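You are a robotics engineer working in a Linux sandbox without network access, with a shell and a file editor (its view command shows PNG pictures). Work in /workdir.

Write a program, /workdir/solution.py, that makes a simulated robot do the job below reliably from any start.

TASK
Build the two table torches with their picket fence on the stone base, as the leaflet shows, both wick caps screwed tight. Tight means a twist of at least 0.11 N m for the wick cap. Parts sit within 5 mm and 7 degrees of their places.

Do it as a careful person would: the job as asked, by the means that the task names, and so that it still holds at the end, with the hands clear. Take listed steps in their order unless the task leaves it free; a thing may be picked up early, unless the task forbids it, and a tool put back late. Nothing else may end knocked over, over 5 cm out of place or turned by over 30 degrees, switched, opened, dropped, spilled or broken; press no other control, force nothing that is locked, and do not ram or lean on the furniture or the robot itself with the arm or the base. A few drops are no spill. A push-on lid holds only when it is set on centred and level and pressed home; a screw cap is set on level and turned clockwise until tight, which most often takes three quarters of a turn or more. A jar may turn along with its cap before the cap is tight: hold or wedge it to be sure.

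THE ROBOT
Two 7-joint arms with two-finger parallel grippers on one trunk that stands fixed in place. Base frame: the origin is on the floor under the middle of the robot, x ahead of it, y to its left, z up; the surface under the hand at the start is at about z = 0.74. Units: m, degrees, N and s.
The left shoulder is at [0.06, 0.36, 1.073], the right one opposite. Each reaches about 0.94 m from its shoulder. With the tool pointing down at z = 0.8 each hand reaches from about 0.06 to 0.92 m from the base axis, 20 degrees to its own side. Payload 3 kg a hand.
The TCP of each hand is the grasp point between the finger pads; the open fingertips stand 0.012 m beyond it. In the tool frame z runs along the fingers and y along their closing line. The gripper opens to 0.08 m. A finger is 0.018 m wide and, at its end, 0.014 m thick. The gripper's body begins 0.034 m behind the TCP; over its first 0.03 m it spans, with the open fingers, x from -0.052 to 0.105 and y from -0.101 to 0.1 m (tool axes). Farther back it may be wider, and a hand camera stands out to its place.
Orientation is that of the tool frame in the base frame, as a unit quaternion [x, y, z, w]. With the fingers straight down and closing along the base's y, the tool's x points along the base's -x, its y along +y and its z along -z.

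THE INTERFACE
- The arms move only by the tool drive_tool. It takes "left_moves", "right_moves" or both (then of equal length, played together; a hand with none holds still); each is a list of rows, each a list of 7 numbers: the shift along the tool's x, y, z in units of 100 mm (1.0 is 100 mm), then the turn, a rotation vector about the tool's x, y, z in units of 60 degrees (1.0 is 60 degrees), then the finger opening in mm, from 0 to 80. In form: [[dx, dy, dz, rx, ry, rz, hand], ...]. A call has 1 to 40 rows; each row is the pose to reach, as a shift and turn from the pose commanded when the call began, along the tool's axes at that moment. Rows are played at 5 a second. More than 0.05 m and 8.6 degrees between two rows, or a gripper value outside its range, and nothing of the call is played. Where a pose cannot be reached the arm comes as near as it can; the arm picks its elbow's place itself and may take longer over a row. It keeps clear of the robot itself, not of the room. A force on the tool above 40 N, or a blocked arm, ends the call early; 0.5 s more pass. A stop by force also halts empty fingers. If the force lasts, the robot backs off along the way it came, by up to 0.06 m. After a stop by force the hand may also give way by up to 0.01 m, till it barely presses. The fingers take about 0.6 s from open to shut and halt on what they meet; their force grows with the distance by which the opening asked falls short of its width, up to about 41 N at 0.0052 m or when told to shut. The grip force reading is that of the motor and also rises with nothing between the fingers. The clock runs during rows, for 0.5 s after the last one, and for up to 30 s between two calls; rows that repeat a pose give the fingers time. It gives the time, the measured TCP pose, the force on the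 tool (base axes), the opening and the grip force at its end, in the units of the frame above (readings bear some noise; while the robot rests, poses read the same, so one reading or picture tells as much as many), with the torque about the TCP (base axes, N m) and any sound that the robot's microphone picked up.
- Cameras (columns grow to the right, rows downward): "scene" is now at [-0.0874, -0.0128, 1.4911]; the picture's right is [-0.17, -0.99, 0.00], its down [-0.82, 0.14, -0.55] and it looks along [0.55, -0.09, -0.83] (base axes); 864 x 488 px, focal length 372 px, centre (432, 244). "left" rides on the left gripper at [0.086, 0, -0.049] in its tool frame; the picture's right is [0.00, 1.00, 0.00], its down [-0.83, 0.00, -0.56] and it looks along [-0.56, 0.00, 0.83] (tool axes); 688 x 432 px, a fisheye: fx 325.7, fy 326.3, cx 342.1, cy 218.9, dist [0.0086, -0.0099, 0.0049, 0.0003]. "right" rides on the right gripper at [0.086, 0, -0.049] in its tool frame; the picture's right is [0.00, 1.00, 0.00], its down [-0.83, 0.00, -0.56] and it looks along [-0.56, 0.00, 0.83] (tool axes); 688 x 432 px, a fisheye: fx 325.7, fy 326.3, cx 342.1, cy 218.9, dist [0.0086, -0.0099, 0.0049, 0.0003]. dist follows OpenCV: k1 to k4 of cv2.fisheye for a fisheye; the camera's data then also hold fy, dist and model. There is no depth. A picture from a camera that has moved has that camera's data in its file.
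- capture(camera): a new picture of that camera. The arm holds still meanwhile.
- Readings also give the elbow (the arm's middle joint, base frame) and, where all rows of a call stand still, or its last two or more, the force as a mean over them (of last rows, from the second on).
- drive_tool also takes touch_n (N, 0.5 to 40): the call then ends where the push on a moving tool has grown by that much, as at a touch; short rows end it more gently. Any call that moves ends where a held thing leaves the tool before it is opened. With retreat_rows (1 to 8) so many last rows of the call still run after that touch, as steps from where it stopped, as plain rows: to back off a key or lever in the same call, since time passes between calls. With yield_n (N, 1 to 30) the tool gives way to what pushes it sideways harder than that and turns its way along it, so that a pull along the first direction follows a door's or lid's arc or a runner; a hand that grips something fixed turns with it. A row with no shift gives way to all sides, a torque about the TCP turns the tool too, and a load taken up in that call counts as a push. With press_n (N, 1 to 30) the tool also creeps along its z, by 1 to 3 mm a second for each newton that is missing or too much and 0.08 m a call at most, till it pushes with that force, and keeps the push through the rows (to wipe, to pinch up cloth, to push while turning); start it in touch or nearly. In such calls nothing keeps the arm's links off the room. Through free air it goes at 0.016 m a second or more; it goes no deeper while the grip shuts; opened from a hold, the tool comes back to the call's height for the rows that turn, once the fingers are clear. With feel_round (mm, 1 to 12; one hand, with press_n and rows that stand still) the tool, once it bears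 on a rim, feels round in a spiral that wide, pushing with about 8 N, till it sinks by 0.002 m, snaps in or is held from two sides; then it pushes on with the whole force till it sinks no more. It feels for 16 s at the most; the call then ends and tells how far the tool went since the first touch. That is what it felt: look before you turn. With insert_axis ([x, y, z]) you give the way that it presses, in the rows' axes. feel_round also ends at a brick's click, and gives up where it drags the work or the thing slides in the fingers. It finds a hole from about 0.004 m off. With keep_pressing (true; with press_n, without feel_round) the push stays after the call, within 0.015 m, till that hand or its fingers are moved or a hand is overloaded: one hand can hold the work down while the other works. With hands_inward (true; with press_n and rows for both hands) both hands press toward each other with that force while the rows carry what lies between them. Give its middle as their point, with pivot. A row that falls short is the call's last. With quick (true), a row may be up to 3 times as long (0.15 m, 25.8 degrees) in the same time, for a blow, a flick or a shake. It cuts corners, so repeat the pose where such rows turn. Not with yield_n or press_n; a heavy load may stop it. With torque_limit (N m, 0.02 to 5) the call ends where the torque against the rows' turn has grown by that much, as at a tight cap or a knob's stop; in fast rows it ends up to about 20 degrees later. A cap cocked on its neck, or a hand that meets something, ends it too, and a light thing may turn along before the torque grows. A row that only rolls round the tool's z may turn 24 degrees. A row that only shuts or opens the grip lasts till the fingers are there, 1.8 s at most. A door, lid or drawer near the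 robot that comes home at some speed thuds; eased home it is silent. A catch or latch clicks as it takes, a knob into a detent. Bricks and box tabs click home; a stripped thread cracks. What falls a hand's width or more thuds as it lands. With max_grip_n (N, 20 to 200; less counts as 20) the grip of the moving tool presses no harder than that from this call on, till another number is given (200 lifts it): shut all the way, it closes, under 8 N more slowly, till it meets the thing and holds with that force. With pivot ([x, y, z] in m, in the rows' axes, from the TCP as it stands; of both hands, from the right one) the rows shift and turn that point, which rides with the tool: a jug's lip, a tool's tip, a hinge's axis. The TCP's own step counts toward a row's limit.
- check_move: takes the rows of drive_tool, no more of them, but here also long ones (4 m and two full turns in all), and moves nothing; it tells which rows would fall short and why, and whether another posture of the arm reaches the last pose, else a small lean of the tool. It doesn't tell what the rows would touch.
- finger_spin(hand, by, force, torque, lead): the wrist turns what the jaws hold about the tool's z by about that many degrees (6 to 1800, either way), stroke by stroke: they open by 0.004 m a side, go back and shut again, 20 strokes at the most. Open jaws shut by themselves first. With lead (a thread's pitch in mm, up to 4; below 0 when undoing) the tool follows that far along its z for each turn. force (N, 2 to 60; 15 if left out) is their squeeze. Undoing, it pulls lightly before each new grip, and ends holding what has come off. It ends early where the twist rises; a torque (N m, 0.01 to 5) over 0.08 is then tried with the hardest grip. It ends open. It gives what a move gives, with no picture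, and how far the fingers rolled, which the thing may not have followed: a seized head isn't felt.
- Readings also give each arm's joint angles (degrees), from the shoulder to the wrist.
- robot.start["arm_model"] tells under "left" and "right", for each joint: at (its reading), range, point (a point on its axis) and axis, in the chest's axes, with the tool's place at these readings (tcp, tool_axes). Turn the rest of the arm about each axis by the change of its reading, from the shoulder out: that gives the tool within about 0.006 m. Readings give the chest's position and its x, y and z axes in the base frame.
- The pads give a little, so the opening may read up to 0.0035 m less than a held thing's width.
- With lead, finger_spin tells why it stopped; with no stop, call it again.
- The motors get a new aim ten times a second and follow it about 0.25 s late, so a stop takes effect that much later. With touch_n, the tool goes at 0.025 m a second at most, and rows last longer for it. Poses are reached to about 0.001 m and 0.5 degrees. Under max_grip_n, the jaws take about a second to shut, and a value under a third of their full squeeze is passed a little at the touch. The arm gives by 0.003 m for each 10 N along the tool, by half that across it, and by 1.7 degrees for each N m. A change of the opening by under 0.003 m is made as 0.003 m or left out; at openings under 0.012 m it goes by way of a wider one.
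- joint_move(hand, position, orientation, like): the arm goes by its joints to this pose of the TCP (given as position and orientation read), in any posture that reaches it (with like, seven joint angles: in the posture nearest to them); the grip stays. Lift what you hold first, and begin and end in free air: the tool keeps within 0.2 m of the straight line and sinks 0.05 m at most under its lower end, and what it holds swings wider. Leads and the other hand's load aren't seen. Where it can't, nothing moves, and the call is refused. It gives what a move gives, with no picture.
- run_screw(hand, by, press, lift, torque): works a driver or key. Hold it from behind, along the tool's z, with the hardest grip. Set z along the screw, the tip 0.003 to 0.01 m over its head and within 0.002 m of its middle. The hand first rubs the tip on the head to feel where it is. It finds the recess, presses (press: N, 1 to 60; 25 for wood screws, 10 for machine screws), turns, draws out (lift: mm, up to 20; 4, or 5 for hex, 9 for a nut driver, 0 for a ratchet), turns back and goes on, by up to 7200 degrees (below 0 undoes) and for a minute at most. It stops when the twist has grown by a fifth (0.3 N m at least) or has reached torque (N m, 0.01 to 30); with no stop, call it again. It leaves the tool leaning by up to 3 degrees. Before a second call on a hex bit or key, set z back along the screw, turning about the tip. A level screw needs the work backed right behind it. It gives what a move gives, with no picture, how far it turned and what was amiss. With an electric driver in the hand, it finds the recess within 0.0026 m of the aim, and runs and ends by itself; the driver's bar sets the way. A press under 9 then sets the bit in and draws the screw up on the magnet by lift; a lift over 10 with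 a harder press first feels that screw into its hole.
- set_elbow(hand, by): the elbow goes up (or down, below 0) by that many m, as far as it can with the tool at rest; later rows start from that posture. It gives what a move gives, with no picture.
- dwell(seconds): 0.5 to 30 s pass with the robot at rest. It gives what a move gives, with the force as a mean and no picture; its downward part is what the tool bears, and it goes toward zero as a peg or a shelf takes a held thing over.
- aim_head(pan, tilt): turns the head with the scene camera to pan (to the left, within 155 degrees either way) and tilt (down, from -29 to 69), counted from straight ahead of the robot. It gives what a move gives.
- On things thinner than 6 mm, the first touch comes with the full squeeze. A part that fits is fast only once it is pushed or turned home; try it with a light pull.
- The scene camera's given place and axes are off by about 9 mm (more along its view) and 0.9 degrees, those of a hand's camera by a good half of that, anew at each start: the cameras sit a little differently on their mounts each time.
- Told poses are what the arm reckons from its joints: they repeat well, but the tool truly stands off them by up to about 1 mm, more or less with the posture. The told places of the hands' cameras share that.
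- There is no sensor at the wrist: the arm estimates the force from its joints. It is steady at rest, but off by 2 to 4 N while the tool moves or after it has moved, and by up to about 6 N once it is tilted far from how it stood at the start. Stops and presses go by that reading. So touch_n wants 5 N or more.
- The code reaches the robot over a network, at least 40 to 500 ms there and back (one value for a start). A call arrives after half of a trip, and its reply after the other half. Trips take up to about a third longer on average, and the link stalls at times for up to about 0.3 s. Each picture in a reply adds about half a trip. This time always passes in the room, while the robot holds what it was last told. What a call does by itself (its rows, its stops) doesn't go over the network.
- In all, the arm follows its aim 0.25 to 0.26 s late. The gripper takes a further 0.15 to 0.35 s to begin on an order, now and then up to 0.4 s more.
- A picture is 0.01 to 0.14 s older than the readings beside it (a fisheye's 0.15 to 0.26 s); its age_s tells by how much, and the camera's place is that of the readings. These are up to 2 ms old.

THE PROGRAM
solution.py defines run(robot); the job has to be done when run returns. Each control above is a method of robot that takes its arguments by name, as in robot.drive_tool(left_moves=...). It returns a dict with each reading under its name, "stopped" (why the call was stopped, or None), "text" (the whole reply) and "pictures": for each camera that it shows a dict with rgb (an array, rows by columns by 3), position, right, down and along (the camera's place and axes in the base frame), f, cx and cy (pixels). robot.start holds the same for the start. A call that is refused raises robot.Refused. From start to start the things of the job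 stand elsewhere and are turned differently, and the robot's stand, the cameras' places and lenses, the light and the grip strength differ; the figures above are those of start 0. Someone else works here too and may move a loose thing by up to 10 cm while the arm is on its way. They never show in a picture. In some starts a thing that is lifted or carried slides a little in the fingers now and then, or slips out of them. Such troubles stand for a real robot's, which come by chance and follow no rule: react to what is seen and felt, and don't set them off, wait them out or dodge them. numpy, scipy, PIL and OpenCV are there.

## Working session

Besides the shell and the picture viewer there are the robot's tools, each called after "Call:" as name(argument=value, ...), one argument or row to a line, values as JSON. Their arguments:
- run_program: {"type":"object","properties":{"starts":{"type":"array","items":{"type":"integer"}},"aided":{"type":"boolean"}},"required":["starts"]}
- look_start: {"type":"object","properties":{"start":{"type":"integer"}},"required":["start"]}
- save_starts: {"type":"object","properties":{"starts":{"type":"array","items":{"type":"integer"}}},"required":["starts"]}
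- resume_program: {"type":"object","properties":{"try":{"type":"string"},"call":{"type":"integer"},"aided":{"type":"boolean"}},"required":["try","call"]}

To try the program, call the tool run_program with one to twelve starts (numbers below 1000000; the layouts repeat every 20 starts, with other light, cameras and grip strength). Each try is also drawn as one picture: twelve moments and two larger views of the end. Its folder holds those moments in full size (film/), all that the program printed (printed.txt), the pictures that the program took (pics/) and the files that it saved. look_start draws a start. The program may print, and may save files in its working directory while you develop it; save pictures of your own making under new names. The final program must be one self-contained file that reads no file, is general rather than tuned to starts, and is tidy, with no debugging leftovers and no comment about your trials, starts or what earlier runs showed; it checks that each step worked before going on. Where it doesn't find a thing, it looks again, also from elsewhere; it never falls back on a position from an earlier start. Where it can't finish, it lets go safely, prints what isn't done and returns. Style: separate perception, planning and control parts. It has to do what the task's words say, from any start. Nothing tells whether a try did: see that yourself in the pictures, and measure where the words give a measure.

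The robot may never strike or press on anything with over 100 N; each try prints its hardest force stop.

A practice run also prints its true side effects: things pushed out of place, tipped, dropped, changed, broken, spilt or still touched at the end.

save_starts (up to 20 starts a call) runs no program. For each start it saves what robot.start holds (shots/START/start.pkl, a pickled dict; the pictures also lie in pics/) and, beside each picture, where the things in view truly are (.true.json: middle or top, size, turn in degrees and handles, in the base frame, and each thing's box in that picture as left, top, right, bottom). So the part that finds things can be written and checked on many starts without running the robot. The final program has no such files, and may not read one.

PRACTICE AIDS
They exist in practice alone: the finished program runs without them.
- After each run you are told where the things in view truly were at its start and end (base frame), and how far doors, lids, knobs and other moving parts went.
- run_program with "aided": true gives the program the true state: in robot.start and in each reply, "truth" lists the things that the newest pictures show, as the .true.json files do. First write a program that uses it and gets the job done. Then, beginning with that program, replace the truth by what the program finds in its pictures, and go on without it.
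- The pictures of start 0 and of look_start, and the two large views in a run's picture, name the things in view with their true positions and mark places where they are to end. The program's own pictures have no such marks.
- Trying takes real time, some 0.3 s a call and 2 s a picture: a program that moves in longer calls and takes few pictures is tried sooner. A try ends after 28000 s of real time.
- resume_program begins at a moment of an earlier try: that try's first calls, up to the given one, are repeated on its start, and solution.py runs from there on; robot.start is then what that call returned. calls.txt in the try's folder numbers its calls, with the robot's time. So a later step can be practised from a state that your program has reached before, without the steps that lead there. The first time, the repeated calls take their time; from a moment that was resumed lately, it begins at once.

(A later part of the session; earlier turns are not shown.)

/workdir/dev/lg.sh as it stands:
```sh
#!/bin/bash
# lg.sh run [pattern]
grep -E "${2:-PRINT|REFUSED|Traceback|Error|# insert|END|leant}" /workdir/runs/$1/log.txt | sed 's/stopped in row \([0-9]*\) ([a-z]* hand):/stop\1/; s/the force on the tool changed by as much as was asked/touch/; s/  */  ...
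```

Call:
run_program(
  starts=[600,601,603,604,607,609,612,613,615,614,618,619],
)

```text
start 600: the program ran to its end; ended at 800 s after 302 calls; force stops 0; side effects: none; picture: runs/028_start600/film.png
truly, at the start (base frame, m): small picket fence middle [0.316, 0.067, 0.779], turned -76.0 degrees; bamboo cane middle [0.398, 0.288, 0.816], turned -88.0 degrees; torch basket middle [0.321, 0.275, 0.784], turned -9.0 degrees; torch canister middle [0.552, -0.244, 0.773], turned -41.0 degrees; bamboo cane middle [0.401, 0.224, 0.816], turned -88.0 degrees; torch basket middle [0.541, 0.221, 0.784], turned 168.0 degrees; torch canister middle [0.376, -0.29, 0.773], turned 103.0 degrees; wick cap middle [0.359, -0.41, 0.756], turned 6.0 degrees; wick cap middle [0.492, -0.394, 0.756], turned 177.0 degrees; cane holder middle [0.399, 0.256, 0.755], turned -88.0 degrees; pink rugby ball middle [0.6, 0.36, 0.796], turned -87.0 degrees; leaflet middle [0.729, -0.26, 0.873], turned -87.0 degrees; torch base stone middle [0.45, -0.02, 0.758], turned -90.0 degrees
truly, at the end (base frame, m): small picket fence middle [0.447, -0.02, 0.815], turned -90.0 degrees; bamboo cane middle [0.45, -0.09, 0.818], turned -85.0 degrees; torch basket middle [0.451, 0.049, 0.91], turned -10.0 degrees; torch canister middle [0.45, 0.049, 0.944], turned -41.0 degrees; bamboo cane middle [0.451, 0.05, 0.818], turned -34.0 degrees; torch basket middle [0.449, -0.089, 0.91], turned 152.0 degrees; torch canister middle [0.45, -0.089, 0.944], turned -138.0 degrees; wick cap middle [0.45, -0.089, 0.983], turned 6.0 degrees; wick cap middle [0.45, 0.049, 0.983], turned 178.0 degrees; pink rugby ball middle [0.6, 0.36, 0.796], turned -87.0 degrees; cane holder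 middle [0.399, 0.256, 0.755], turned -88.0 degrees; leaflet middle [0.729, -0.26, 0.873], turned -87.0 degrees
Both torches are built and their caps are tight.

start 601: the program ran to its end; ended at 755 s after 300 calls; force stops 0; side effects: none; picture: runs/028_start601/film.png
truly, at the start (base frame, m): small picket fence middle [0.301, 0.04, 0.779], turned 94.0 degrees; bamboo cane middle [0.432, 0.292, 0.816], turned -107.0 degrees; torch basket middle [0.42, 0.431, 0.784], turned 154.0 degrees; torch canister middle [0.423, -0.15, 0.773], turned -3.0 degrees; bamboo cane middle [0.413, 0.231, 0.816], turned -107.0 degrees; torch basket middle [0.314, 0.288, 0.784], turned -145.0 degrees; torch canister middle [0.308, -0.182, 0.773], turned 178.0 degrees; wick cap middle [0.514, -0.219, 0.756], turned -24.0 degrees; wick cap middle [0.345, -0.12, 0.756], turned 125.0 degrees; leaflet middle [0.748, -0.193, 0.873], turned -103.0 degrees; pink rugby ball middle [0.6, 0.41, 0.796], turned -87.0 degrees; cane holder middle [0.423, 0.262, 0.755], turned -107.0 degrees; torch base stone middle [0.45, 0.03, 0.758], turned -90.0 degrees
truly, at the end (base frame, m): small picket fence middle [0.448, 0.029, 0.815], turned -90.0 degrees; bamboo cane middle [0.45, 0.099, 0.818], turned -167.0 degrees; torch basket middle [0.45, 0.099, 0.91], turned 154.0 degrees; torch canister middle [0.449, 0.099, 0.944], turned -62.0 degrees; bamboo cane middle [0.451, -0.04, 0.818], turned -104.0 degrees; torch basket middle [0.451, -0.041, 0.91], turned -159.0 degrees; torch canister middle [0.45, -0.04, 0.944], turned -62.0 degrees; wick cap middle [0.449, 0.099, 0.983], turned -24.0 degrees; wick cap middle [0.45, -0.04, 0.983], turned 125.0 degrees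; pink rugby ball middle [0.6, 0.41, 0.796], turned -87.0 degrees; cane holder middle [0.422, 0.262, 0.755], turned -107.0 degrees; leaflet middle [0.748, -0.193, 0.873], turned -103.0 degrees
Both torches are built and their caps are tight.

start 603: the program ran to its end; ended at 753 s after 303 calls; force stops 0; side effects: none; picture: runs/028_start603/film.png
truly, at the start (base frame, m): small picket fence middle [0.38, 0.001, 0.779], turned 84.0 degrees; bamboo cane middle [0.507, 0.246, 0.816], turned -71.0 degrees; torch basket middle [0.396, 0.182, 0.784], turned -142.0 degrees; torch canister middle [0.484, -0.308, 0.773], turned 120.0 degrees; bamboo cane middle [0.527, 0.185, 0.816], turned -71.0 degrees; torch basket middle [0.394, 0.297, 0.784], turned -5.0 degrees; torch canister middle [0.389, -0.215, 0.773], turned -81.0 degrees; wick cap middle [0.474, -0.402, 0.756], turned -50.0 degrees; wick cap middle [0.316, -0.344, 0.756], turned -144.0 degrees; torch base stone middle [0.5, -0.02, 0.758], turned -90.0 degrees; pink rugby ball middle [0.65, 0.36, 0.796], turned -87.0 degrees; cane holder middle [0.517, 0.216, 0.755], turned -71.0 degrees; leaflet middle [0.833, -0.289, 0.873], turned -78.0 degrees
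truly, at the end (base frame, m): small picket fence middle [0.498, -0.02, 0.815], turned -90.0 degrees; bamboo cane middle [0.501, -0.09, 0.818], turned -74.0 degrees; torch basket middle [0.501, -0.09, 0.91], turned -141.0 degrees; torch canister middle [0.501, 0.048, 0.944], turned 121.0 degrees; bamboo cane middle [0.501, 0.05, 0.818], turned -129.0 degrees; torch basket middle [0.501, 0.05, 0.91], turned -125.0 degrees; torch canister middle [0.5, -0.091, 0.944], turned -96.0 degrees; wick cap middle [0.501, 0.048, 0.983], turned -50.0 degrees; wick cap middle [0.5, -0.091, 0.983], turned -145.0 degrees; pink rugby ball middle [0.65, 0.36, 0.796], turned -87.0 degrees; cane holder middle [0.517, 0.216, 0.755], turned -71.0 degrees; leaflet middle [0.833, -0.289, 0.873], turned -78.0 degrees
Both torches are built and their caps are tight.

start 604: the program ran to its end; ended at 941 s after 318 calls; force stops 0; side effects: none; picture: runs/028_start604/film.png
truly, at the start (base frame, m): small picket fence middle [0.471, -0.098, 0.779], turned 100.0 degrees; bamboo cane middle [0.593, 0.265, 0.816], turned -89.0 degrees; torch basket middle [0.496, 0.202, 0.784], turned -146.0 degrees; torch canister middle [0.768, 0.098, 0.773], turned 66.0 degrees; bamboo cane middle [0.595, 0.201, 0.816], turned -89.0 degrees; torch basket middle [0.552, 0.392, 0.784], turned -140.0 degrees; torch canister middle [0.674, -0.215, 0.773], turned -16.0 degrees; wick cap middle [0.486, -0.314, 0.756], turned -171.0 degrees; wick cap middle [0.465, -0.248, 0.756], turned -85.0 degrees; cane holder middle [0.594, 0.233, 0.755], turned -89.0 degrees; torch base stone middle [0.6, 0.03, 0.758], turned -90.0 degrees; pink rugby ball middle [0.75, 0.41, 0.796],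 turned -87.0 degrees
truly, at the end (base frame, m): small picket fence middle [0.598, 0.03, 0.815], turned -91.0 degrees; bamboo cane middle [0.6, -0.04, 0.818], turned -86.0 degrees; torch basket middle [0.601, 0.1, 0.91], turned -146.0 degrees; torch canister middle [0.6, -0.04, 0.944], turned 140.0 degrees; bamboo cane middle [0.601, 0.1, 0.818], turned -12.0 degrees; torch basket middle [0.6, -0.041, 0.91], turned -139.0 degrees; torch canister middle [0.601, 0.101, 0.944], turned -16.0 degrees; wick cap middle [0.601, 0.101, 0.983], turned 128.0 degrees; wick cap middle [0.6, -0.04, 0.983], turned -86.0 degrees; pink rugby ball middle [0.75, 0.41, 0.796], turned -87.0 degrees; cane holder middle [0.594, 0.233, 0.755], turned -89.0 degrees
Both torches are built and their caps are tight.

start 607: the program ran to its end; ended at 917 s after 328 calls; force stops 0; side effects: none; picture: runs/028_start607/film.png
truly, at the start (base frame, m): small picket fence middle [0.382, -0.015, 0.779], turned -96.0 degrees; bamboo cane middle [0.548, 0.245, 0.816], turned -84.0 degrees; torch basket middle [0.455, 0.257, 0.784], turned -139.0 degrees; torch canister middle [0.571, -0.242, 0.773], turned -3.0 degrees; bamboo cane middle [0.554, 0.181, 0.816], turned -84.0 degrees; torch basket middle [0.421, 0.359, 0.784], turned 91.0 degrees; torch canister middle [0.666, -0.237, 0.773], turned -78.0 degrees; wick cap middle [0.454, 0.067, 0.756], turned -47.0 degrees; wick cap middle [0.449, -0.009, 0.756], turned 69.0 degrees; pink rugby ball middle [0.7, 0.36, 0.796], turned -87.0 degrees; cane holder middle [0.551, 0.213, 0.755], turned -84.0 degrees; torch base stone middle [0.55, -0.02, 0.758], turned -90.0 degrees
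truly, at the end (base frame, m): small picket fence middle [0.547, -0.02, 0.815], turned -90.0 degrees; bamboo cane middle [0.55, -0.09, 0.818], turned -80.0 degrees; torch basket middle [0.55, -0.089, 0.91], turned -138.0 degrees; torch canister middle [0.55, 0.05, 0.944], turned -4.0 degrees; bamboo cane middle [0.55, 0.05, 0.818], turned -26.0 degrees; torch basket middle [0.551, 0.05, 0.91], turned 121.0 degrees; torch canister middle [0.549, -0.089, 0.944], turned -78.0 degrees; wick cap middle [0.549, -0.089, 0.983], turned -46.0 degrees; wick cap middle [0.55, 0.05, 0.983], turned 79.0 degrees; pink rugby ball middle [0.7, 0.36, 0.796], turned -87.0 degrees; cane holder middle [0.551, 0.213, 0.755], turned -84.0 degrees; leaflet middle [0.898, -0.285, 0.873], turned -91.0 degrees
Trying to fit the left cap: the cap is no longer where it was.
Both torches are built and their caps are tight.

start 609: the program ran to its end; ended at 808 s after 314 calls; force stops 0; side effects: none; picture: runs/028_start609/film.png
truly, at the start (base frame, m): small picket fence middle [0.361, -0.092, 0.779], turned -115.0 degrees; bamboo cane middle [0.491, 0.288, 0.816], turned -52.0 degrees; torch basket middle [0.397, 0.351, 0.784], turned 173.0 degrees; torch canister middle [0.474, -0.374, 0.773], turned -8.0 degrees; bamboo cane middle [0.53, 0.237, 0.816], turned -52.0 degrees; torch basket middle [0.516, 0.394, 0.784], turned -42.0 degrees; torch canister middle [0.601, -0.158, 0.773], turned 38.0 degrees; wick cap middle [0.619, 0.053, 0.756], turned -124.0 degrees; wick cap middle [0.461, -0.264, 0.756], turned -56.0 degrees; leaflet middle [0.781, -0.202, 0.873], turned -90.0 degrees; cane holder middle [0.51, 0.263, 0.755], turned -52.0 degrees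; torch base stone middle [0.5, 0.03, 0.758], turned -90.0 degrees; pink rugby ball middle [0.65, 0.41, 0.796], turned -87.0 degrees
truly, at the end (base frame, m): small picket fence middle [0.498, 0.031, 0.815], turned -90.0 degrees; bamboo cane middle [0.501, 0.1, 0.818], turned -35.0 degrees; torch basket middle [0.501, 0.099, 0.91], turned 172.0 degrees; torch canister middle [0.5, 0.1, 0.944], turned -111.0 degrees; bamboo cane middle [0.5, -0.04, 0.818], turned -56.0 degrees; torch basket middle [0.5, -0.039, 0.91], turned -43.0 degrees; torch canister middle [0.499, -0.04, 0.944], turned 38.0 degrees; wick cap middle [0.499, -0.04, 0.983], turned -108.0 degrees; wick cap middle [0.5, 0.1, 0.983], turned -56.0 degrees; pink rugby ball middle [0.65, 0.41, 0.796], turned -87.0 degrees; cane holder middle [0.51, 0.263, 0.755], turned -52.0 degrees; leaflet middle [0.781, -0.202, 0.873], turned -90.0 degrees
Both torches are built and their caps are tight.

start 612: the program ran to its end; ended at 896 s after 364 calls; force stops 0; side effects: none; picture: runs/028_start612/film.png
truly, at the start (base frame, m): small picket fence middle [0.37, -0.051, 0.779], turned 71.0 degrees; bamboo cane middle [0.493, 0.275, 0.816], turned -94.0 degrees; torch basket middle [0.354, 0.124, 0.784], turned 68.0 degrees; torch canister middle [0.45, -0.383, 0.773], turned 162.0 degrees; bamboo cane middle [0.489, 0.211, 0.816], turned -94.0 degrees; torch basket middle [0.393, 0.225, 0.784], turned 129.0 degrees; torch canister middle [0.446, -0.202, 0.773], turned 27.0 degrees; wick cap middle [0.561, -0.157, 0.756], turned 10.0 degrees; wick cap middle [0.455, -0.282, 0.756], turned -42.0 degrees; cane holder middle [0.491, 0.243, 0.755], turned -94.0 degrees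; pink rugby ball middle [0.65, 0.41, 0.796], turned -87.0 degrees; torch base stone middle [0.5, 0.03, 0.758], turned -90.0 degrees; leaflet middle [0.814, -0.25, 0.873], turned -107.0 degrees
truly, at the end (base frame, m): small picket fence middle [0.498, 0.029, 0.815], turned -90.0 degrees; bamboo cane middle [0.501, -0.04, 0.818], turned -101.0 degrees; torch basket middle [0.501, 0.1, 0.91], turned 39.0 degrees; torch canister middle [0.5, 0.1, 0.944], turned 145.0 degrees; bamboo cane middle [0.501, 0.1, 0.818], turned -15.0 degrees; torch basket middle [0.501, -0.041, 0.91], turned 115.0 degrees; torch canister middle [0.5, -0.04, 0.944], turned 28.0 degrees; wick cap middle [0.5, -0.04, 0.983], turned -80.0 degrees; wick cap middle [0.5, 0.1, 0.983], turned -42.0 degrees; pink rugby ball middle [0.65, 0.41, 0.796], turned -87.0 degrees; cane holder middle [0.491, 0.242, 0.755], turned -94.0 degrees; leaflet middle [0.814, -0.25, 0.873], turned -107.0 degrees
Trying to fit the right cane: stopped in row 4 (left hand): the held thing left the tool; the commanded pose is now the measured one.
Trying to fit the left canister: the canister is no longer where it was.
Both torches are built and their caps are tight.

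start 613: the program ran to its end; ended at 775 s after 301 calls; force stops 0; side effects: none; picture: runs/028_start613/film.png
truly, at the start (base frame, m): small picket fence middle [0.427, -0.068, 0.779], turned -100.0 degrees; bamboo cane middle [0.532, 0.285, 0.816], turned -113.0 degrees; torch basket middle [0.671, 0.112, 0.784], turned -31.0 degrees; torch canister middle [0.644, -0.21, 0.773], turned 82.0 degrees; bamboo cane middle [0.507, 0.226, 0.816], turned -113.0 degrees; torch basket middle [0.554, 0.387, 0.784], turned 180.0 degrees; torch canister middle [0.517, -0.261, 0.773], turned 4.0 degrees; wick cap middle [0.524, -0.145, 0.756], turned -2.0 degrees; wick cap middle [0.667, -0.139, 0.756], turned 154.0 degrees; cane holder middle [0.519, 0.256, 0.755], turned -113.0 degrees; torch base stone middle [0.55, 0.03, 0.758], turned -90.0 degrees; pink rugby ball middle [0.7, 0.41, 0.796], turned -87.0 degrees; leaflet middle [0.835, -0.243, 0.873], turned -93.0 degrees
truly, at the end (base frame, m): small picket fence middle [0.548, 0.03, 0.815], turned -90.0 degrees; bamboo cane middle [0.55, 0.1, 0.818], turned -161.0 degrees; torch basket middle [0.549, 0.1, 0.91], turned -75.0 degrees; torch canister middle [0.549, 0.1, 0.944], turned 82.0 degrees; bamboo cane middle [0.55, -0.04, 0.818], turned -114.0 degrees; torch basket middle [0.55, -0.04, 0.91], turned 179.0 degrees; torch canister middle [0.55, -0.04, 0.944], turned 3.0 degrees; wick cap middle [0.549, 0.1, 0.983], turned -61.0 degrees; wick cap middle [0.549, -0.04, 0.983], turned 168.0 degrees; pink rugby ball middle [0.7, 0.41, 0.796], turned -87.0 degrees; cane holder middle [0.519, 0.256, 0.755], turned -113.0 degrees; leaflet middle [0.835, -0.243, 0.873], turned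 -93.0 degrees
Both torches are built and their caps are tight.

start 615: the program ran to its end; ended at 731 s after 300 calls; force stops 0; side effects: none; picture: runs/028_start615/film.png
truly, at the start (base frame, m): small picket fence middle [0.421, -0.027, 0.779], turned -82.0 degrees; bamboo cane middle [0.579, 0.216, 0.816], turned -108.0 degrees; torch basket middle [0.426, 0.216, 0.784], turned 129.0 degrees; torch canister middle [0.628, -0.183, 0.773], turned -17.0 degrees; bamboo cane middle [0.559, 0.155, 0.816], turned -108.0 degrees; torch basket middle [0.544, 0.356, 0.784], turned -30.0 degrees; torch canister middle [0.458, -0.422, 0.773], turned 13.0 degrees; wick cap middle [0.39, -0.255, 0.756], turned 32.0 degrees; wick cap middle [0.631, -0.335, 0.756], turned -133.0 degrees; cane holder middle [0.569, 0.186, 0.755], turned -108.0 degrees; torch base stone middle [0.55, -0.02, 0.758], turned -90.0 degrees; pink rugby ball middle [0.7, 0.36, 0.796], turned -87.0 degrees
truly, at the end (base frame, m): small picket fence middle [0.547, -0.02, 0.815], turned -90.0 degrees; bamboo cane middle [0.55, -0.09, 0.818], turned -107.0 degrees; torch basket middle [0.549, 0.051, 0.91], turned 129.0 degrees; torch canister middle [0.549, 0.049, 0.944], turned -4.0 degrees; bamboo cane middle [0.55, 0.05, 0.818], turned -15.0 degrees; torch basket middle [0.55, -0.089, 0.91], turned -28.0 degrees; torch canister middle [0.55, -0.088, 0.944], turned -30.0 degrees; wick cap middle [0.549, 0.049, 0.983], turned -29.0 degrees; wick cap middle [0.55, -0.088, 0.983], turned -132.0 degrees; pink rugby ball middle [0.7, 0.36, 0.796], turned -87.0 degrees; cane holder middle [0.569, 0.186, 0.755], turned -108.0 degrees; leaflet middle [0.862, -0.247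, 0.873], turned -97.0 degrees
Both torches are built and their caps are tight.

start 614: the program ran to its end; ended at 776 s after 300 calls; force stops 0; side effects: none; picture: runs/028_start614/film.png
truly, at the start (base frame, m): small picket fence middle [0.482, -0.091, 0.779], turned -82.0 degrees; bamboo cane middle [0.641, 0.263, 0.816], turned -58.0 degrees; torch basket middle [0.603, 0.395, 0.784], turned 157.0 degrees; torch canister middle [0.615, -0.298, 0.773], turned -16.0 degrees; bamboo cane middle [0.675, 0.209, 0.816], turned -58.0 degrees; torch basket middle [0.503, 0.374, 0.784], turned 18.0 degrees; torch canister middle [0.606, -0.222, 0.773], turned 52.0 degrees; wick cap middle [0.506, -0.262, 0.756], turned -66.0 degrees; wick cap middle [0.448, -0.301, 0.756], turned 68.0 degrees; leaflet middle [0.904, -0.251, 0.873], turned -99.0 degrees; pink rugby ball middle [0.75, 0.41, 0.796], turned -87.0 degrees; cane holder middle [0.658, 0.236, 0.755], turned -58.0 degrees; torch base stone middle [0.6, 0.03, 0.758], turned -90.0 degrees
truly, at the end (base frame, m): small picket fence middle [0.598, 0.031, 0.815], turned -90.0 degrees; bamboo cane middle [0.6, 0.1, 0.818], turned -57.0 degrees; torch basket middle [0.6, -0.04, 0.91], turned 172.0 degrees; torch canister middle [0.6, 0.101, 0.944], turned -107.0 degrees; bamboo cane middle [0.6, -0.04, 0.818], turned -85.0 degrees; torch basket middle [0.601, 0.101, 0.91], turned 17.0 degrees; torch canister middle [0.599, -0.039, 0.944], turned 52.0 degrees; wick cap middle [0.599, -0.039, 0.983], turned -66.0 degrees; wick cap middle [0.6, 0.101, 0.983], turned 52.0 degrees; pink rugby ball middle [0.75, 0.41, 0.796], turned -87.0 degrees; cane holder middle [0.658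, 0.236, 0.755], turned -58.0 degrees; leaflet middle [0.904, -0.251, 0.873], turned -99.0 degrees
Both torches are built and their caps are tight.

start 618: the program ran to its end; ended at 1300 s after 529 calls; force stops 0; side effects: tt can1 on the floor; picture: runs/028_start618/film.png
truly, at the start (base frame, m): small picket fence middle [0.637, -0.007, 0.779], turned -99.0 degrees; bamboo cane middle [0.76, 0.267, 0.816], turned -76.0 degrees; torch basket middle [0.624, 0.199, 0.784], turned 130.0 degrees; torch canister middle [0.73, -0.271, 0.773], turned 24.0 degrees; bamboo cane middle [0.775, 0.205, 0.816], turned -76.0 degrees; torch basket middle [0.632, 0.297, 0.784], turned 2.0 degrees; torch canister middle [0.596, -0.256, 0.773], turned -98.0 degrees; wick cap middle [0.723, -0.199, 0.756], turned 39.0 degrees; wick cap middle [0.642, -0.181, 0.756], turned 178.0 degrees; cane holder middle [0.768, 0.236, 0.755], turned -76.0 degrees; torch base stone middle [0.75, -0.02, 0.758], turned -90.0 degrees; pink rugby ball middle [0.9, 0.36, 0.796], turned -87.0 degrees
truly, at the end (base frame, m): small picket fence middle [0.748, -0.021, 0.815], turned -90.0 degrees; bamboo cane middle [0.75, -0.09, 0.818], turned -78.0 degrees; torch basket middle [0.751, 0.049, 0.91], turned 84.0 degrees; torch canister middle [0.751, 0.051, 0.944], turned 41.0 degrees; bamboo cane middle [0.75, 0.05, 0.818], turned -13.0 degrees; torch basket middle [0.75, -0.091, 0.91], turned 2.0 degrees; torch canister middle [0.402, -0.142, 0.021], turned 24.0 degrees; wick cap middle [0.723, -0.199, 0.756], turned 39.0 degrees; wick cap middle [0.642, -0.181, 0.756], turned 178.0 degrees; cane holder middle [0.768, 0.236, 0.755], turned -76.0 degrees
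Trying to fit the left basket: the basket is no longer where it was.
Trying to fit the left canister: stopped in row 9 (right hand): the held thing left the tool; the commanded pose is now the measured one.
Trying to fit the right canister: no canister is to be seen.
Trying to fit the right canister: no canister is to be seen.
Trying to fit the right canister: no canister is to be seen.
Trying to fit the right canister: no canister is to be seen.
Trying to fit the right canister: no canister is to be seen.
Trying to fit the right canister: no canister is to be seen.
Trying to fit the right canister: no canister is to be seen.
Trying to fit the right canister: no canister is to be seen.
Not done: fit the right canister, fit the left cap, tighten the left cap, fit the right cap, tighten the right cap.

start 619: the program ran to its end; ended at 1635 s after 619 calls; force stops 0; side effects: none; picture: runs/028_start619/film.png
truly, at the start (base frame, m): small picket fence middle [0.449, 0.081, 0.779], turned -94.0 degrees; bamboo cane middle [0.623, 0.286, 0.816], turned -91.0 degrees; torch basket middle [0.614, 0.426, 0.784], turned 43.0 degrees; torch canister middle [0.521, -0.164, 0.773], turned 164.0 degrees; bamboo cane middle [0.622, 0.222, 0.816], turned -91.0 degrees; torch basket middle [0.505, 0.293, 0.784], turned -12.0 degrees; torch canister middle [0.695, -0.179, 0.773], turned -136.0 degrees; wick cap middle [0.548, -0.295, 0.756], turned 36.0 degrees; wick cap middle [0.568, -0.4, 0.756], turned -153.0 degrees; cane holder middle [0.622, 0.254, 0.755], turned -91.0 degrees; pink rugby ball middle [0.749, 0.412, 0.796], turned -88.0 degrees; torch base stone middle [0.6, 0.03, 0.758], turned -90.0 degrees
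truly, at the end (base frame, m): small picket fence middle [0.598, 0.029, 0.815], turned -90.0 degrees; bamboo cane middle [0.6, -0.04, 0.818], turned -124.0 degrees; torch basket middle [0.6, -0.04, 0.91], turned 42.0 degrees; torch canister middle [0.6, -0.042, 0.944], turned 164.0 degrees; bamboo cane middle [0.601, 0.1, 0.818], turned 12.0 degrees; torch basket middle [0.601, 0.099, 0.91], turned -43.0 degrees; torch canister middle [0.6, 0.099, 0.944], turned 178.0 degrees; wick cap middle [0.6, 0.099, 0.983], turned -27.0 degrees; wick cap middle [0.749, -0.069, 0.752], turned -51.0 degrees; pink rugby ball middle [0.749, 0.412, 0.796], turned -88.0 degrees; cane holder middle [0.623, 0.253, 0.755], turned -92.0 degrees
Trying to fit the right cane: stopped in row 11 (left hand): the held thing left the tool; the commanded pose is now the measured one.
Trying to fit the left basket: stopped in row 13 (left hand): the held thing left the tool; the commanded pose is now the measured one.
Trying to fit the left basket: stopped in row 6 (left hand): the held thing left the tool; the commanded pose is now the measured one.
Trying to fit the left canister: the canister is no longer where it was.
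Trying to fit the left canister: stopped in row 5 (right hand): the held thing left the tool; the commanded pose is now the measured one.
Trying to fit the right cap: stopped in row 13 (right hand): the held thing left the tool; the commanded pose is now the measured one.
Trying to fit the right cap: there is no clear way for the cap.
Trying to fit the right cap: there is no clear way for the cap.
Trying to fit the right cap: there is no clear way for the cap.
Trying to fit the right cap: there is no clear way for the cap.
Trying to fit the right cap: there is no clear way for the cap.
Trying to fit the right cap: there is no clear way for the cap.
Trying to fit the right cap: there is no clear way for the cap.
Not done: fit the right cap, tighten the right cap.
```

```bash
cd /workdir/dev; ./lg.sh 028_start618 'PRINT|# shove|# ready|# way_to_seat|# find_parts|# lowest|left the tool' 200 | head -40; echo; ./lg.sh 028_start619 'PRINT|# shove|# ready|# way_to_seat|# find_parts|# lowest|left the tool' 200 | head -70
```

```text
[29 42] # find_parts ['cane 3,23', 'cane 1,29', 'fence -11,1', 'basket -13,22', 'canister -2,-25', 'canister -15,-24', 'cap -3,-18', 'cap -11,-16', 'basket -12,32'] cpu 21.5
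[29 42] # way_to_seat l cane at [ 3. 23.] l0 y-60 p0 sk0 o44 -> [0. 7.] l0 y0 p0 z0.870 cost 0.64 via 00 cpu 1.4
[34 82] # lowest_carry 0.925 cpu 0.0
[49 109] # way_to_seat l cane at [ 1. 29.] l0 y0 p24 sk0 o44 -> [ 0. -7.] l0 y0 p24 z0.870 cost 1.60 via 00 cpu 0.3
[54 118] # lowest_carry 1.030 cpu 0.1
[70 150] # way_to_seat l fence at [-11. 1.] l0 y-98 p0 sk0 o30 -> [0. 0.] l0 y-89 p0 z0.846 cost 2.39 via 00 cpu 0.1
[75 161] # lowest_carry 0.976 cpu 0.1
[91 193] # way_to_seat l basket at [-12. 32.] l3 y45 p0 sk0 o75 -> [0. 7.] l0 y0 p0 z0.936 cost 0.52 via 00 cpu 1.6
[95 203] PRINT Trying to fit the left basket: the basket is no longer where it was.
[122 243] # find_parts ['basket -13,22', 'basket -12,32', 'canister -2,-25', 'canister -15,-24', 'cap -3,-18', 'cap -11,-16'] cpu 4.3
[122 243] # way_to_seat l basket at [-13. 22.] l0 y45 p0 sk0 o75 -> [0. 7.] l0 y0 p0 z0.936 cost 0.53 via 00 cpu 1.9
[127 264] # lowest_carry 0.976 cpu 0.0
[143 292] # way_to_seat l basket at [-12. 32.] l0 y0 p24 sk0 o75 -> [ 0. -7.] l0 y0 p24 z0.936 cost 1.60 via 00 cpu 0.3
[148 302] # lowest_carry 1.051 cpu 0.1
[163 333] # way_to_seat r canister at [-15. -24.] l0 y0 p12 sk0 o64 -> [-0. 7.] l0 y0 p12 z0.966 cost 0.97 via 00 cpu 1.4
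[168 344] # lowest_carry 1.036 cpu 0.1
[170 348] r drive p=[ 596.9 -255.6 916.9] yaw 0.0 pit 12.3 w=33.6 F=[-1.6, 0.8, -1.9] j=[-17, 11, 27, 136, -17, 23, 24] stop9 the held thing left the tool
[170 348] PRINT Trying to fit the left canister: stop9 the held thing left the tool; the commanded pose is now the measured one.
[197 388] # find_parts ['canister -2,-25', 'cap -3,-18', 'cap -11,-16'] cpu 17.1
[215 435] # find_parts ['canister -2,-25', 'cap -3,-18', 'cap -11,-16'] cpu 22.2
[215 435] # way_to_seat r canister at [ -2. -25.] l0 y-15 p12 sk0 o64 -> [-0. 7.] l0 y0 p12 z0.966 cost 1.10 via 00 cpu 0.3
[220 474] # lowest_carry 1.036 cpu 0.0
[235 505] PRINT Trying to fit the right canister: no canister is to be seen.
[259 539] # find_parts ['cap -3,-18', 'cap -11,-16'] cpu 25.0
[277 594] # find_parts ['cap -3,-18', 'cap -11,-16'] cpu 41.8
[277 594] PRINT Trying to fit the right canister: no canister is to be seen.
[301 659] # find_parts ['cap -3,-18', 'cap -11,-16'] cpu 20.6
[319 710] # find_parts ['cap -3,-18', 'cap -11,-16'] cpu 40.8
[319 710] PRINT Trying to fit the right canister: no canister is to be seen.
[343 774] # find_parts ['cap -3,-18', 'cap -11,-16'] cpu 25.1
[361 830] # find_parts ['cap -3,-18', 'cap -11,-16'] cpu 36.5
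[361 830] PRINT Trying to fit the right canister: no canister is to be seen.
[385 894] # find_parts ['cap -3,-18', 'cap -11,-16'] cpu 24.2
[403 948] # find_parts ['cap -3,-18', 'cap -11,-16'] cpu 41.6
[403 948] PRINT Trying to fit the right canister: no canister is to be seen.
[427 1013] # find_parts ['cap -3,-18', 'cap -11,-16'] cpu 21.9
[445 1065] # find_parts ['cap -3,-18', 'cap -11,-16'] cpu 38.2
[445 1065] PRINT Trying to fit the right canister: no canister is to be seen.
[469 1129] # find_parts ['cap -3,-18', 'cap -11,-16'] cpu 22.0
[487 1181] # find_parts ['cap -3,-18', 'cap -11,-16'] cpu 43.9

[29 49] # find_parts ['cane 2,26', 'cane 2,19', 'fence -15,5', 'basket -9,26', 'basket 1,40', 'canister 9,-21', 'canister -8,-19', 'cap -3,-43', 'cap -5,-33'] cpu 8.4
[29 49] # way_to_seat l cane at [ 2. 19.] l0 y-105 p0 sk0 o44 -> [0. 7.] l0 y0 p0 z0.870 cost 0.95 via 00 cpu 2.7
[34 84] # lowest_carry 0.925 cpu 0.1
[50 117] # way_to_seat l cane at [ 2. 26.] l0 y0 p0 sk0 o44 -> [ 0. -7.] l0 y0 p0 z0.870 cost 0.38 via 00 cpu 0.5
[55 128] # lowest_carry 1.030 cpu 0.1
[58 137] l drive p=[ 602.6 -26.9 1028.7] yaw 0.3 pit 0.0 w=12.5 F=[-0.9, 1.7, 0.5] j=[6, 27, 35, 93, -17, 65, 46] heard: thud stop11 the held thing left the tool
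[58 137] PRINT Trying to fit the right cane: stop11 the held thing left the tool; the commanded pose is now the measured one.
[85 184] # find_parts ['fence -15,5', 'basket -9,26', 'basket 1,40', 'canister 9,-21', 'canister -8,-19', 'cap -3,-43', 'cap -5,-33', 'cane lean 0 hd 0 z 36 0,-1'] cpu 12.0
[85 184] # way_to_seat r cane at [ 0. -1.] l0 y0 p0 sk0 o44 -> [-0. -7.] l0 y0 p0 z0.870 cost 0.46 via 00 cpu 1.1
[90 214] # lowest_carry 0.923 cpu 0.0
[105 242] # way_to_seat l fence at [-15. 5.] l0 y-94 p0 sk0 o30 -> [0. 0.] l0 y-89 p0 z0.846 cost 2.59 via 00 cpu 0.2
[110 255] # lowest_carry 0.976 cpu 0.1
[126 291] # way_to_seat l basket at [-10. 26.] l0 y0 p0 sk0 o75 -> [0. 7.] l0 y0 p0 z0.936 cost 0.36 via 00 cpu 2.6
[131 304] # lowest_carry 0.976 cpu 0.0
[133 310] l drive p=[506.7 294.5 975.5] yaw -0.3 pit 0.2 w=41.5 F=[-0.6, 1.9, -0.2] j=[-21, -10, 29, 144, 7, 45, 3] heard: thud stop13 the held thing left the tool
[133 310] PRINT Trying to fit the left basket: stop13 the held thing left the tool; the commanded pose is now the measured one.
[159 354] # find_parts ['basket 1,40', 'canister 10,-21', 'canister -8,-19', 'cap -3,-43', 'cap -5,-33', 'basket lean 60 hd 165 z 0 -5,27'] cpu 35.5
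[159 354] # ready ('basket', 'l basket at [-5. 27.] l60 y-15 p-12 sk0 o66 -> [-9. 40.] l0 y-15 p48 z0.808 cost 0.86 via 00') cpu 3.3
[164 395] # lowest_carry 0.968 cpu 0.1
[166 399] l drive p=[566.5 289.5 865.8] yaw -14.8 pit -12.0 w=33.6 F=[-0.8, 2.1, -1.0] j=[-13, 19, 21, 126, -11, 49, 1] stop6 the held thing left the tool
[166 399] PRINT Trying to fit the left basket: stop6 the held thing left the tool; the commanded pose is now the measured one.
[198 460] # find_parts ['basket 1,40', 'canister 9,-21', 'canister -8,-19', 'cap -3,-43', 'cap -5,-33'] cpu 34.2
[218 528] # find_parts ['basket 1,40', 'canister 9,-21', 'canister -8,-19', 'cap -3,-43', 'cap -5,-33', 'basket lean 62 hd 164 z 0 -5,27'] cpu 22.4
[218 528] # ready ('basket', 'l basket at [-5. 27.] l62 y-16 p-12 sk0 o66 -> [-7. 26.] l0 y-30 p50 z0.808 cost 1.07 via 00') cpu 3.8
[223 568] # lowest_carry 0.968 cpu 0.1
[233 599] # way_to_seat l basket at [-7. 26.] l0 y0 p0 sk0 o75 -> [0. 7.] l0 y0 p0 z0.936 cost 0.35 via 00 cpu 2.8
[238 612] # lowest_carry 0.976 cpu 0.0
[253 643] # way_to_seat l basket at [ 1. 40.] l0 y15 p12 sk0 o75 -> [ 0. -7.] l0 y15 p12 z0.936 cost 1.27 via 00 cpu 0.9
[258 654] # lowest_carry 1.051 cpu 0.1
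[273 689] # way_to_seat r canister at [ 9. -21.] l0 y0 p0 sk0 o64 -> [0. 7.] l0 y0 p0 z0.965 cost 0.39 via 00 cpu 2.7
[277 700] PRINT Trying to fit the left canister: the canister is no longer where it was.
[303 746] # find_parts ['canister 11,-29', 'canister -8,-19', 'cap -3,-43', 'cap -5,-33'] cpu 1.6
[303 746] # way_to_seat r canister at [ 11. -29.] l0 y105 p0 sk0 o64 -> [0. 7.] l0 y45 p0 z0.965 cost 1.06 via 10 cpu 3.7
[308 771] # lowest_carry 1.035 cpu 0.1
[310 775] r drive p=[ 709.1 -264.3 855.6] yaw 105.0 pit 0.0 w=33.6 F=[-1.3, -0.4, -1.9] j=[-9, 36, 19, 102, -16, 44, -87] stop5 the held thing left the tool
[310 775] PRINT Trying to fit the left canister: stop5 the held thing left the tool; the commanded pose is now the measured one.
[338 825] # find_parts ['canister 10,-29', 'canister -8,-19', 'cap -3,-43', 'cap -5,-32'] cpu 1.9
[338 825] # way_to_seat r canister at [ 10. -29.] l0 y75 p0 sk0 o64 -> [0. 7.] l0 y30 p0 z0.965 cost 0.90 via 10 cpu 3.3
[343 849] # lowest_carry 1.035 cpu 0.1
[358 883] # way_to_seat r canister at [ -8. -19.] l0 y0 p0 sk0 o64 -> [-0. -7.] l0 y0 p0 z0.965 cost 0.39 via 00 cpu 0.8
[363 895] # lowest_carry 1.035 cpu 0.0
[378 927] # way_to_seat r cap at [ -5. -32.] l0 y75 p0 sk0 o54 -> [-0. 7.] l0 y15 p0 z0.991 cost 0.81 via 00 cpu 7.4
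[383 947] # lowest_carry 1.016 cpu 0.0
[440 1178] # way_to_seat r cap at [ -3. -43.] l0 y-105 p12 sk0 o54 -> [-0. -7.] l0 y0 p12 z0.991 cost 3.52 via 00 cpu 2.7
[445 1194] # lowest_carry 1.055 cpu 0.0
[448 1205] r drive p=[ 597.6 -77. 1054.9] yaw -10.5 pit 11.8 w=23.8 F=[1.2, -2.2, -1.4] j=[46, 7, -17, 115, -7, 49, 44] heard: thud stop13 the held thing left the tool
[448 1205] PRINT Trying to fit the right cap: stop13 the held thing left the tool; the commanded pose is now the measured one.
[478 1256] # find_parts ['cap lean 123 hd 43 z 0 15,-10'] cpu 14.3
[478 1256] # ready ('cap', None) cpu 0.4
[478 1256] # ready ('cap', None) cpu 0.4
[478 1256] # shove ('cap', None) cpu 1.2
[478 1256] PRINT Trying to fit the right cap: there is no clear way for the cap.
[501 1318] # find_parts ['cap lean 123 hd 42 z 0 15,-10'] cpu 15.1
[501 1318] # ready ('cap', None) cpu 0.4
[501 1318] # ready ('cap', None) cpu 0.4
[501 1318] # shove ('cap', None) cpu 1.2
[501 1318] PRINT Trying to fit the right cap: there is no clear way for the cap.
[525 1381] # find_parts ['cap lean 123 hd 42 z 0 15,-10'] cpu 15.6
[525 1381] # ready ('cap', None) cpu 0.4
[525 1381] # ready ('cap', None) cpu 0.4
[525 1381] # shove ('cap', None) cpu 1.2
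[525 1381] PRINT Trying to fit the right cap: there is no clear way for the cap.
[548 1444] # find_parts ['cap lean 123 hd 43 z 0 15,-10'] cpu 15.2
[548 1444] # ready ('cap', None) cpu 0.4
[548 1444] # ready ('cap', None) cpu 0.4
[548 1444] # shove ('cap', None) cpu 1.2
[548 1444] PRINT Trying to fit the right cap: there is no clear way for the cap.
[572 1508] # find_parts ['cap lean 123 hd 42 z 0 15,-10'] cpu 15.7
[572 1508] # ready ('cap', None) cpu 0.4
[572 1508] # ready ('cap', None) cpu 0.4
```

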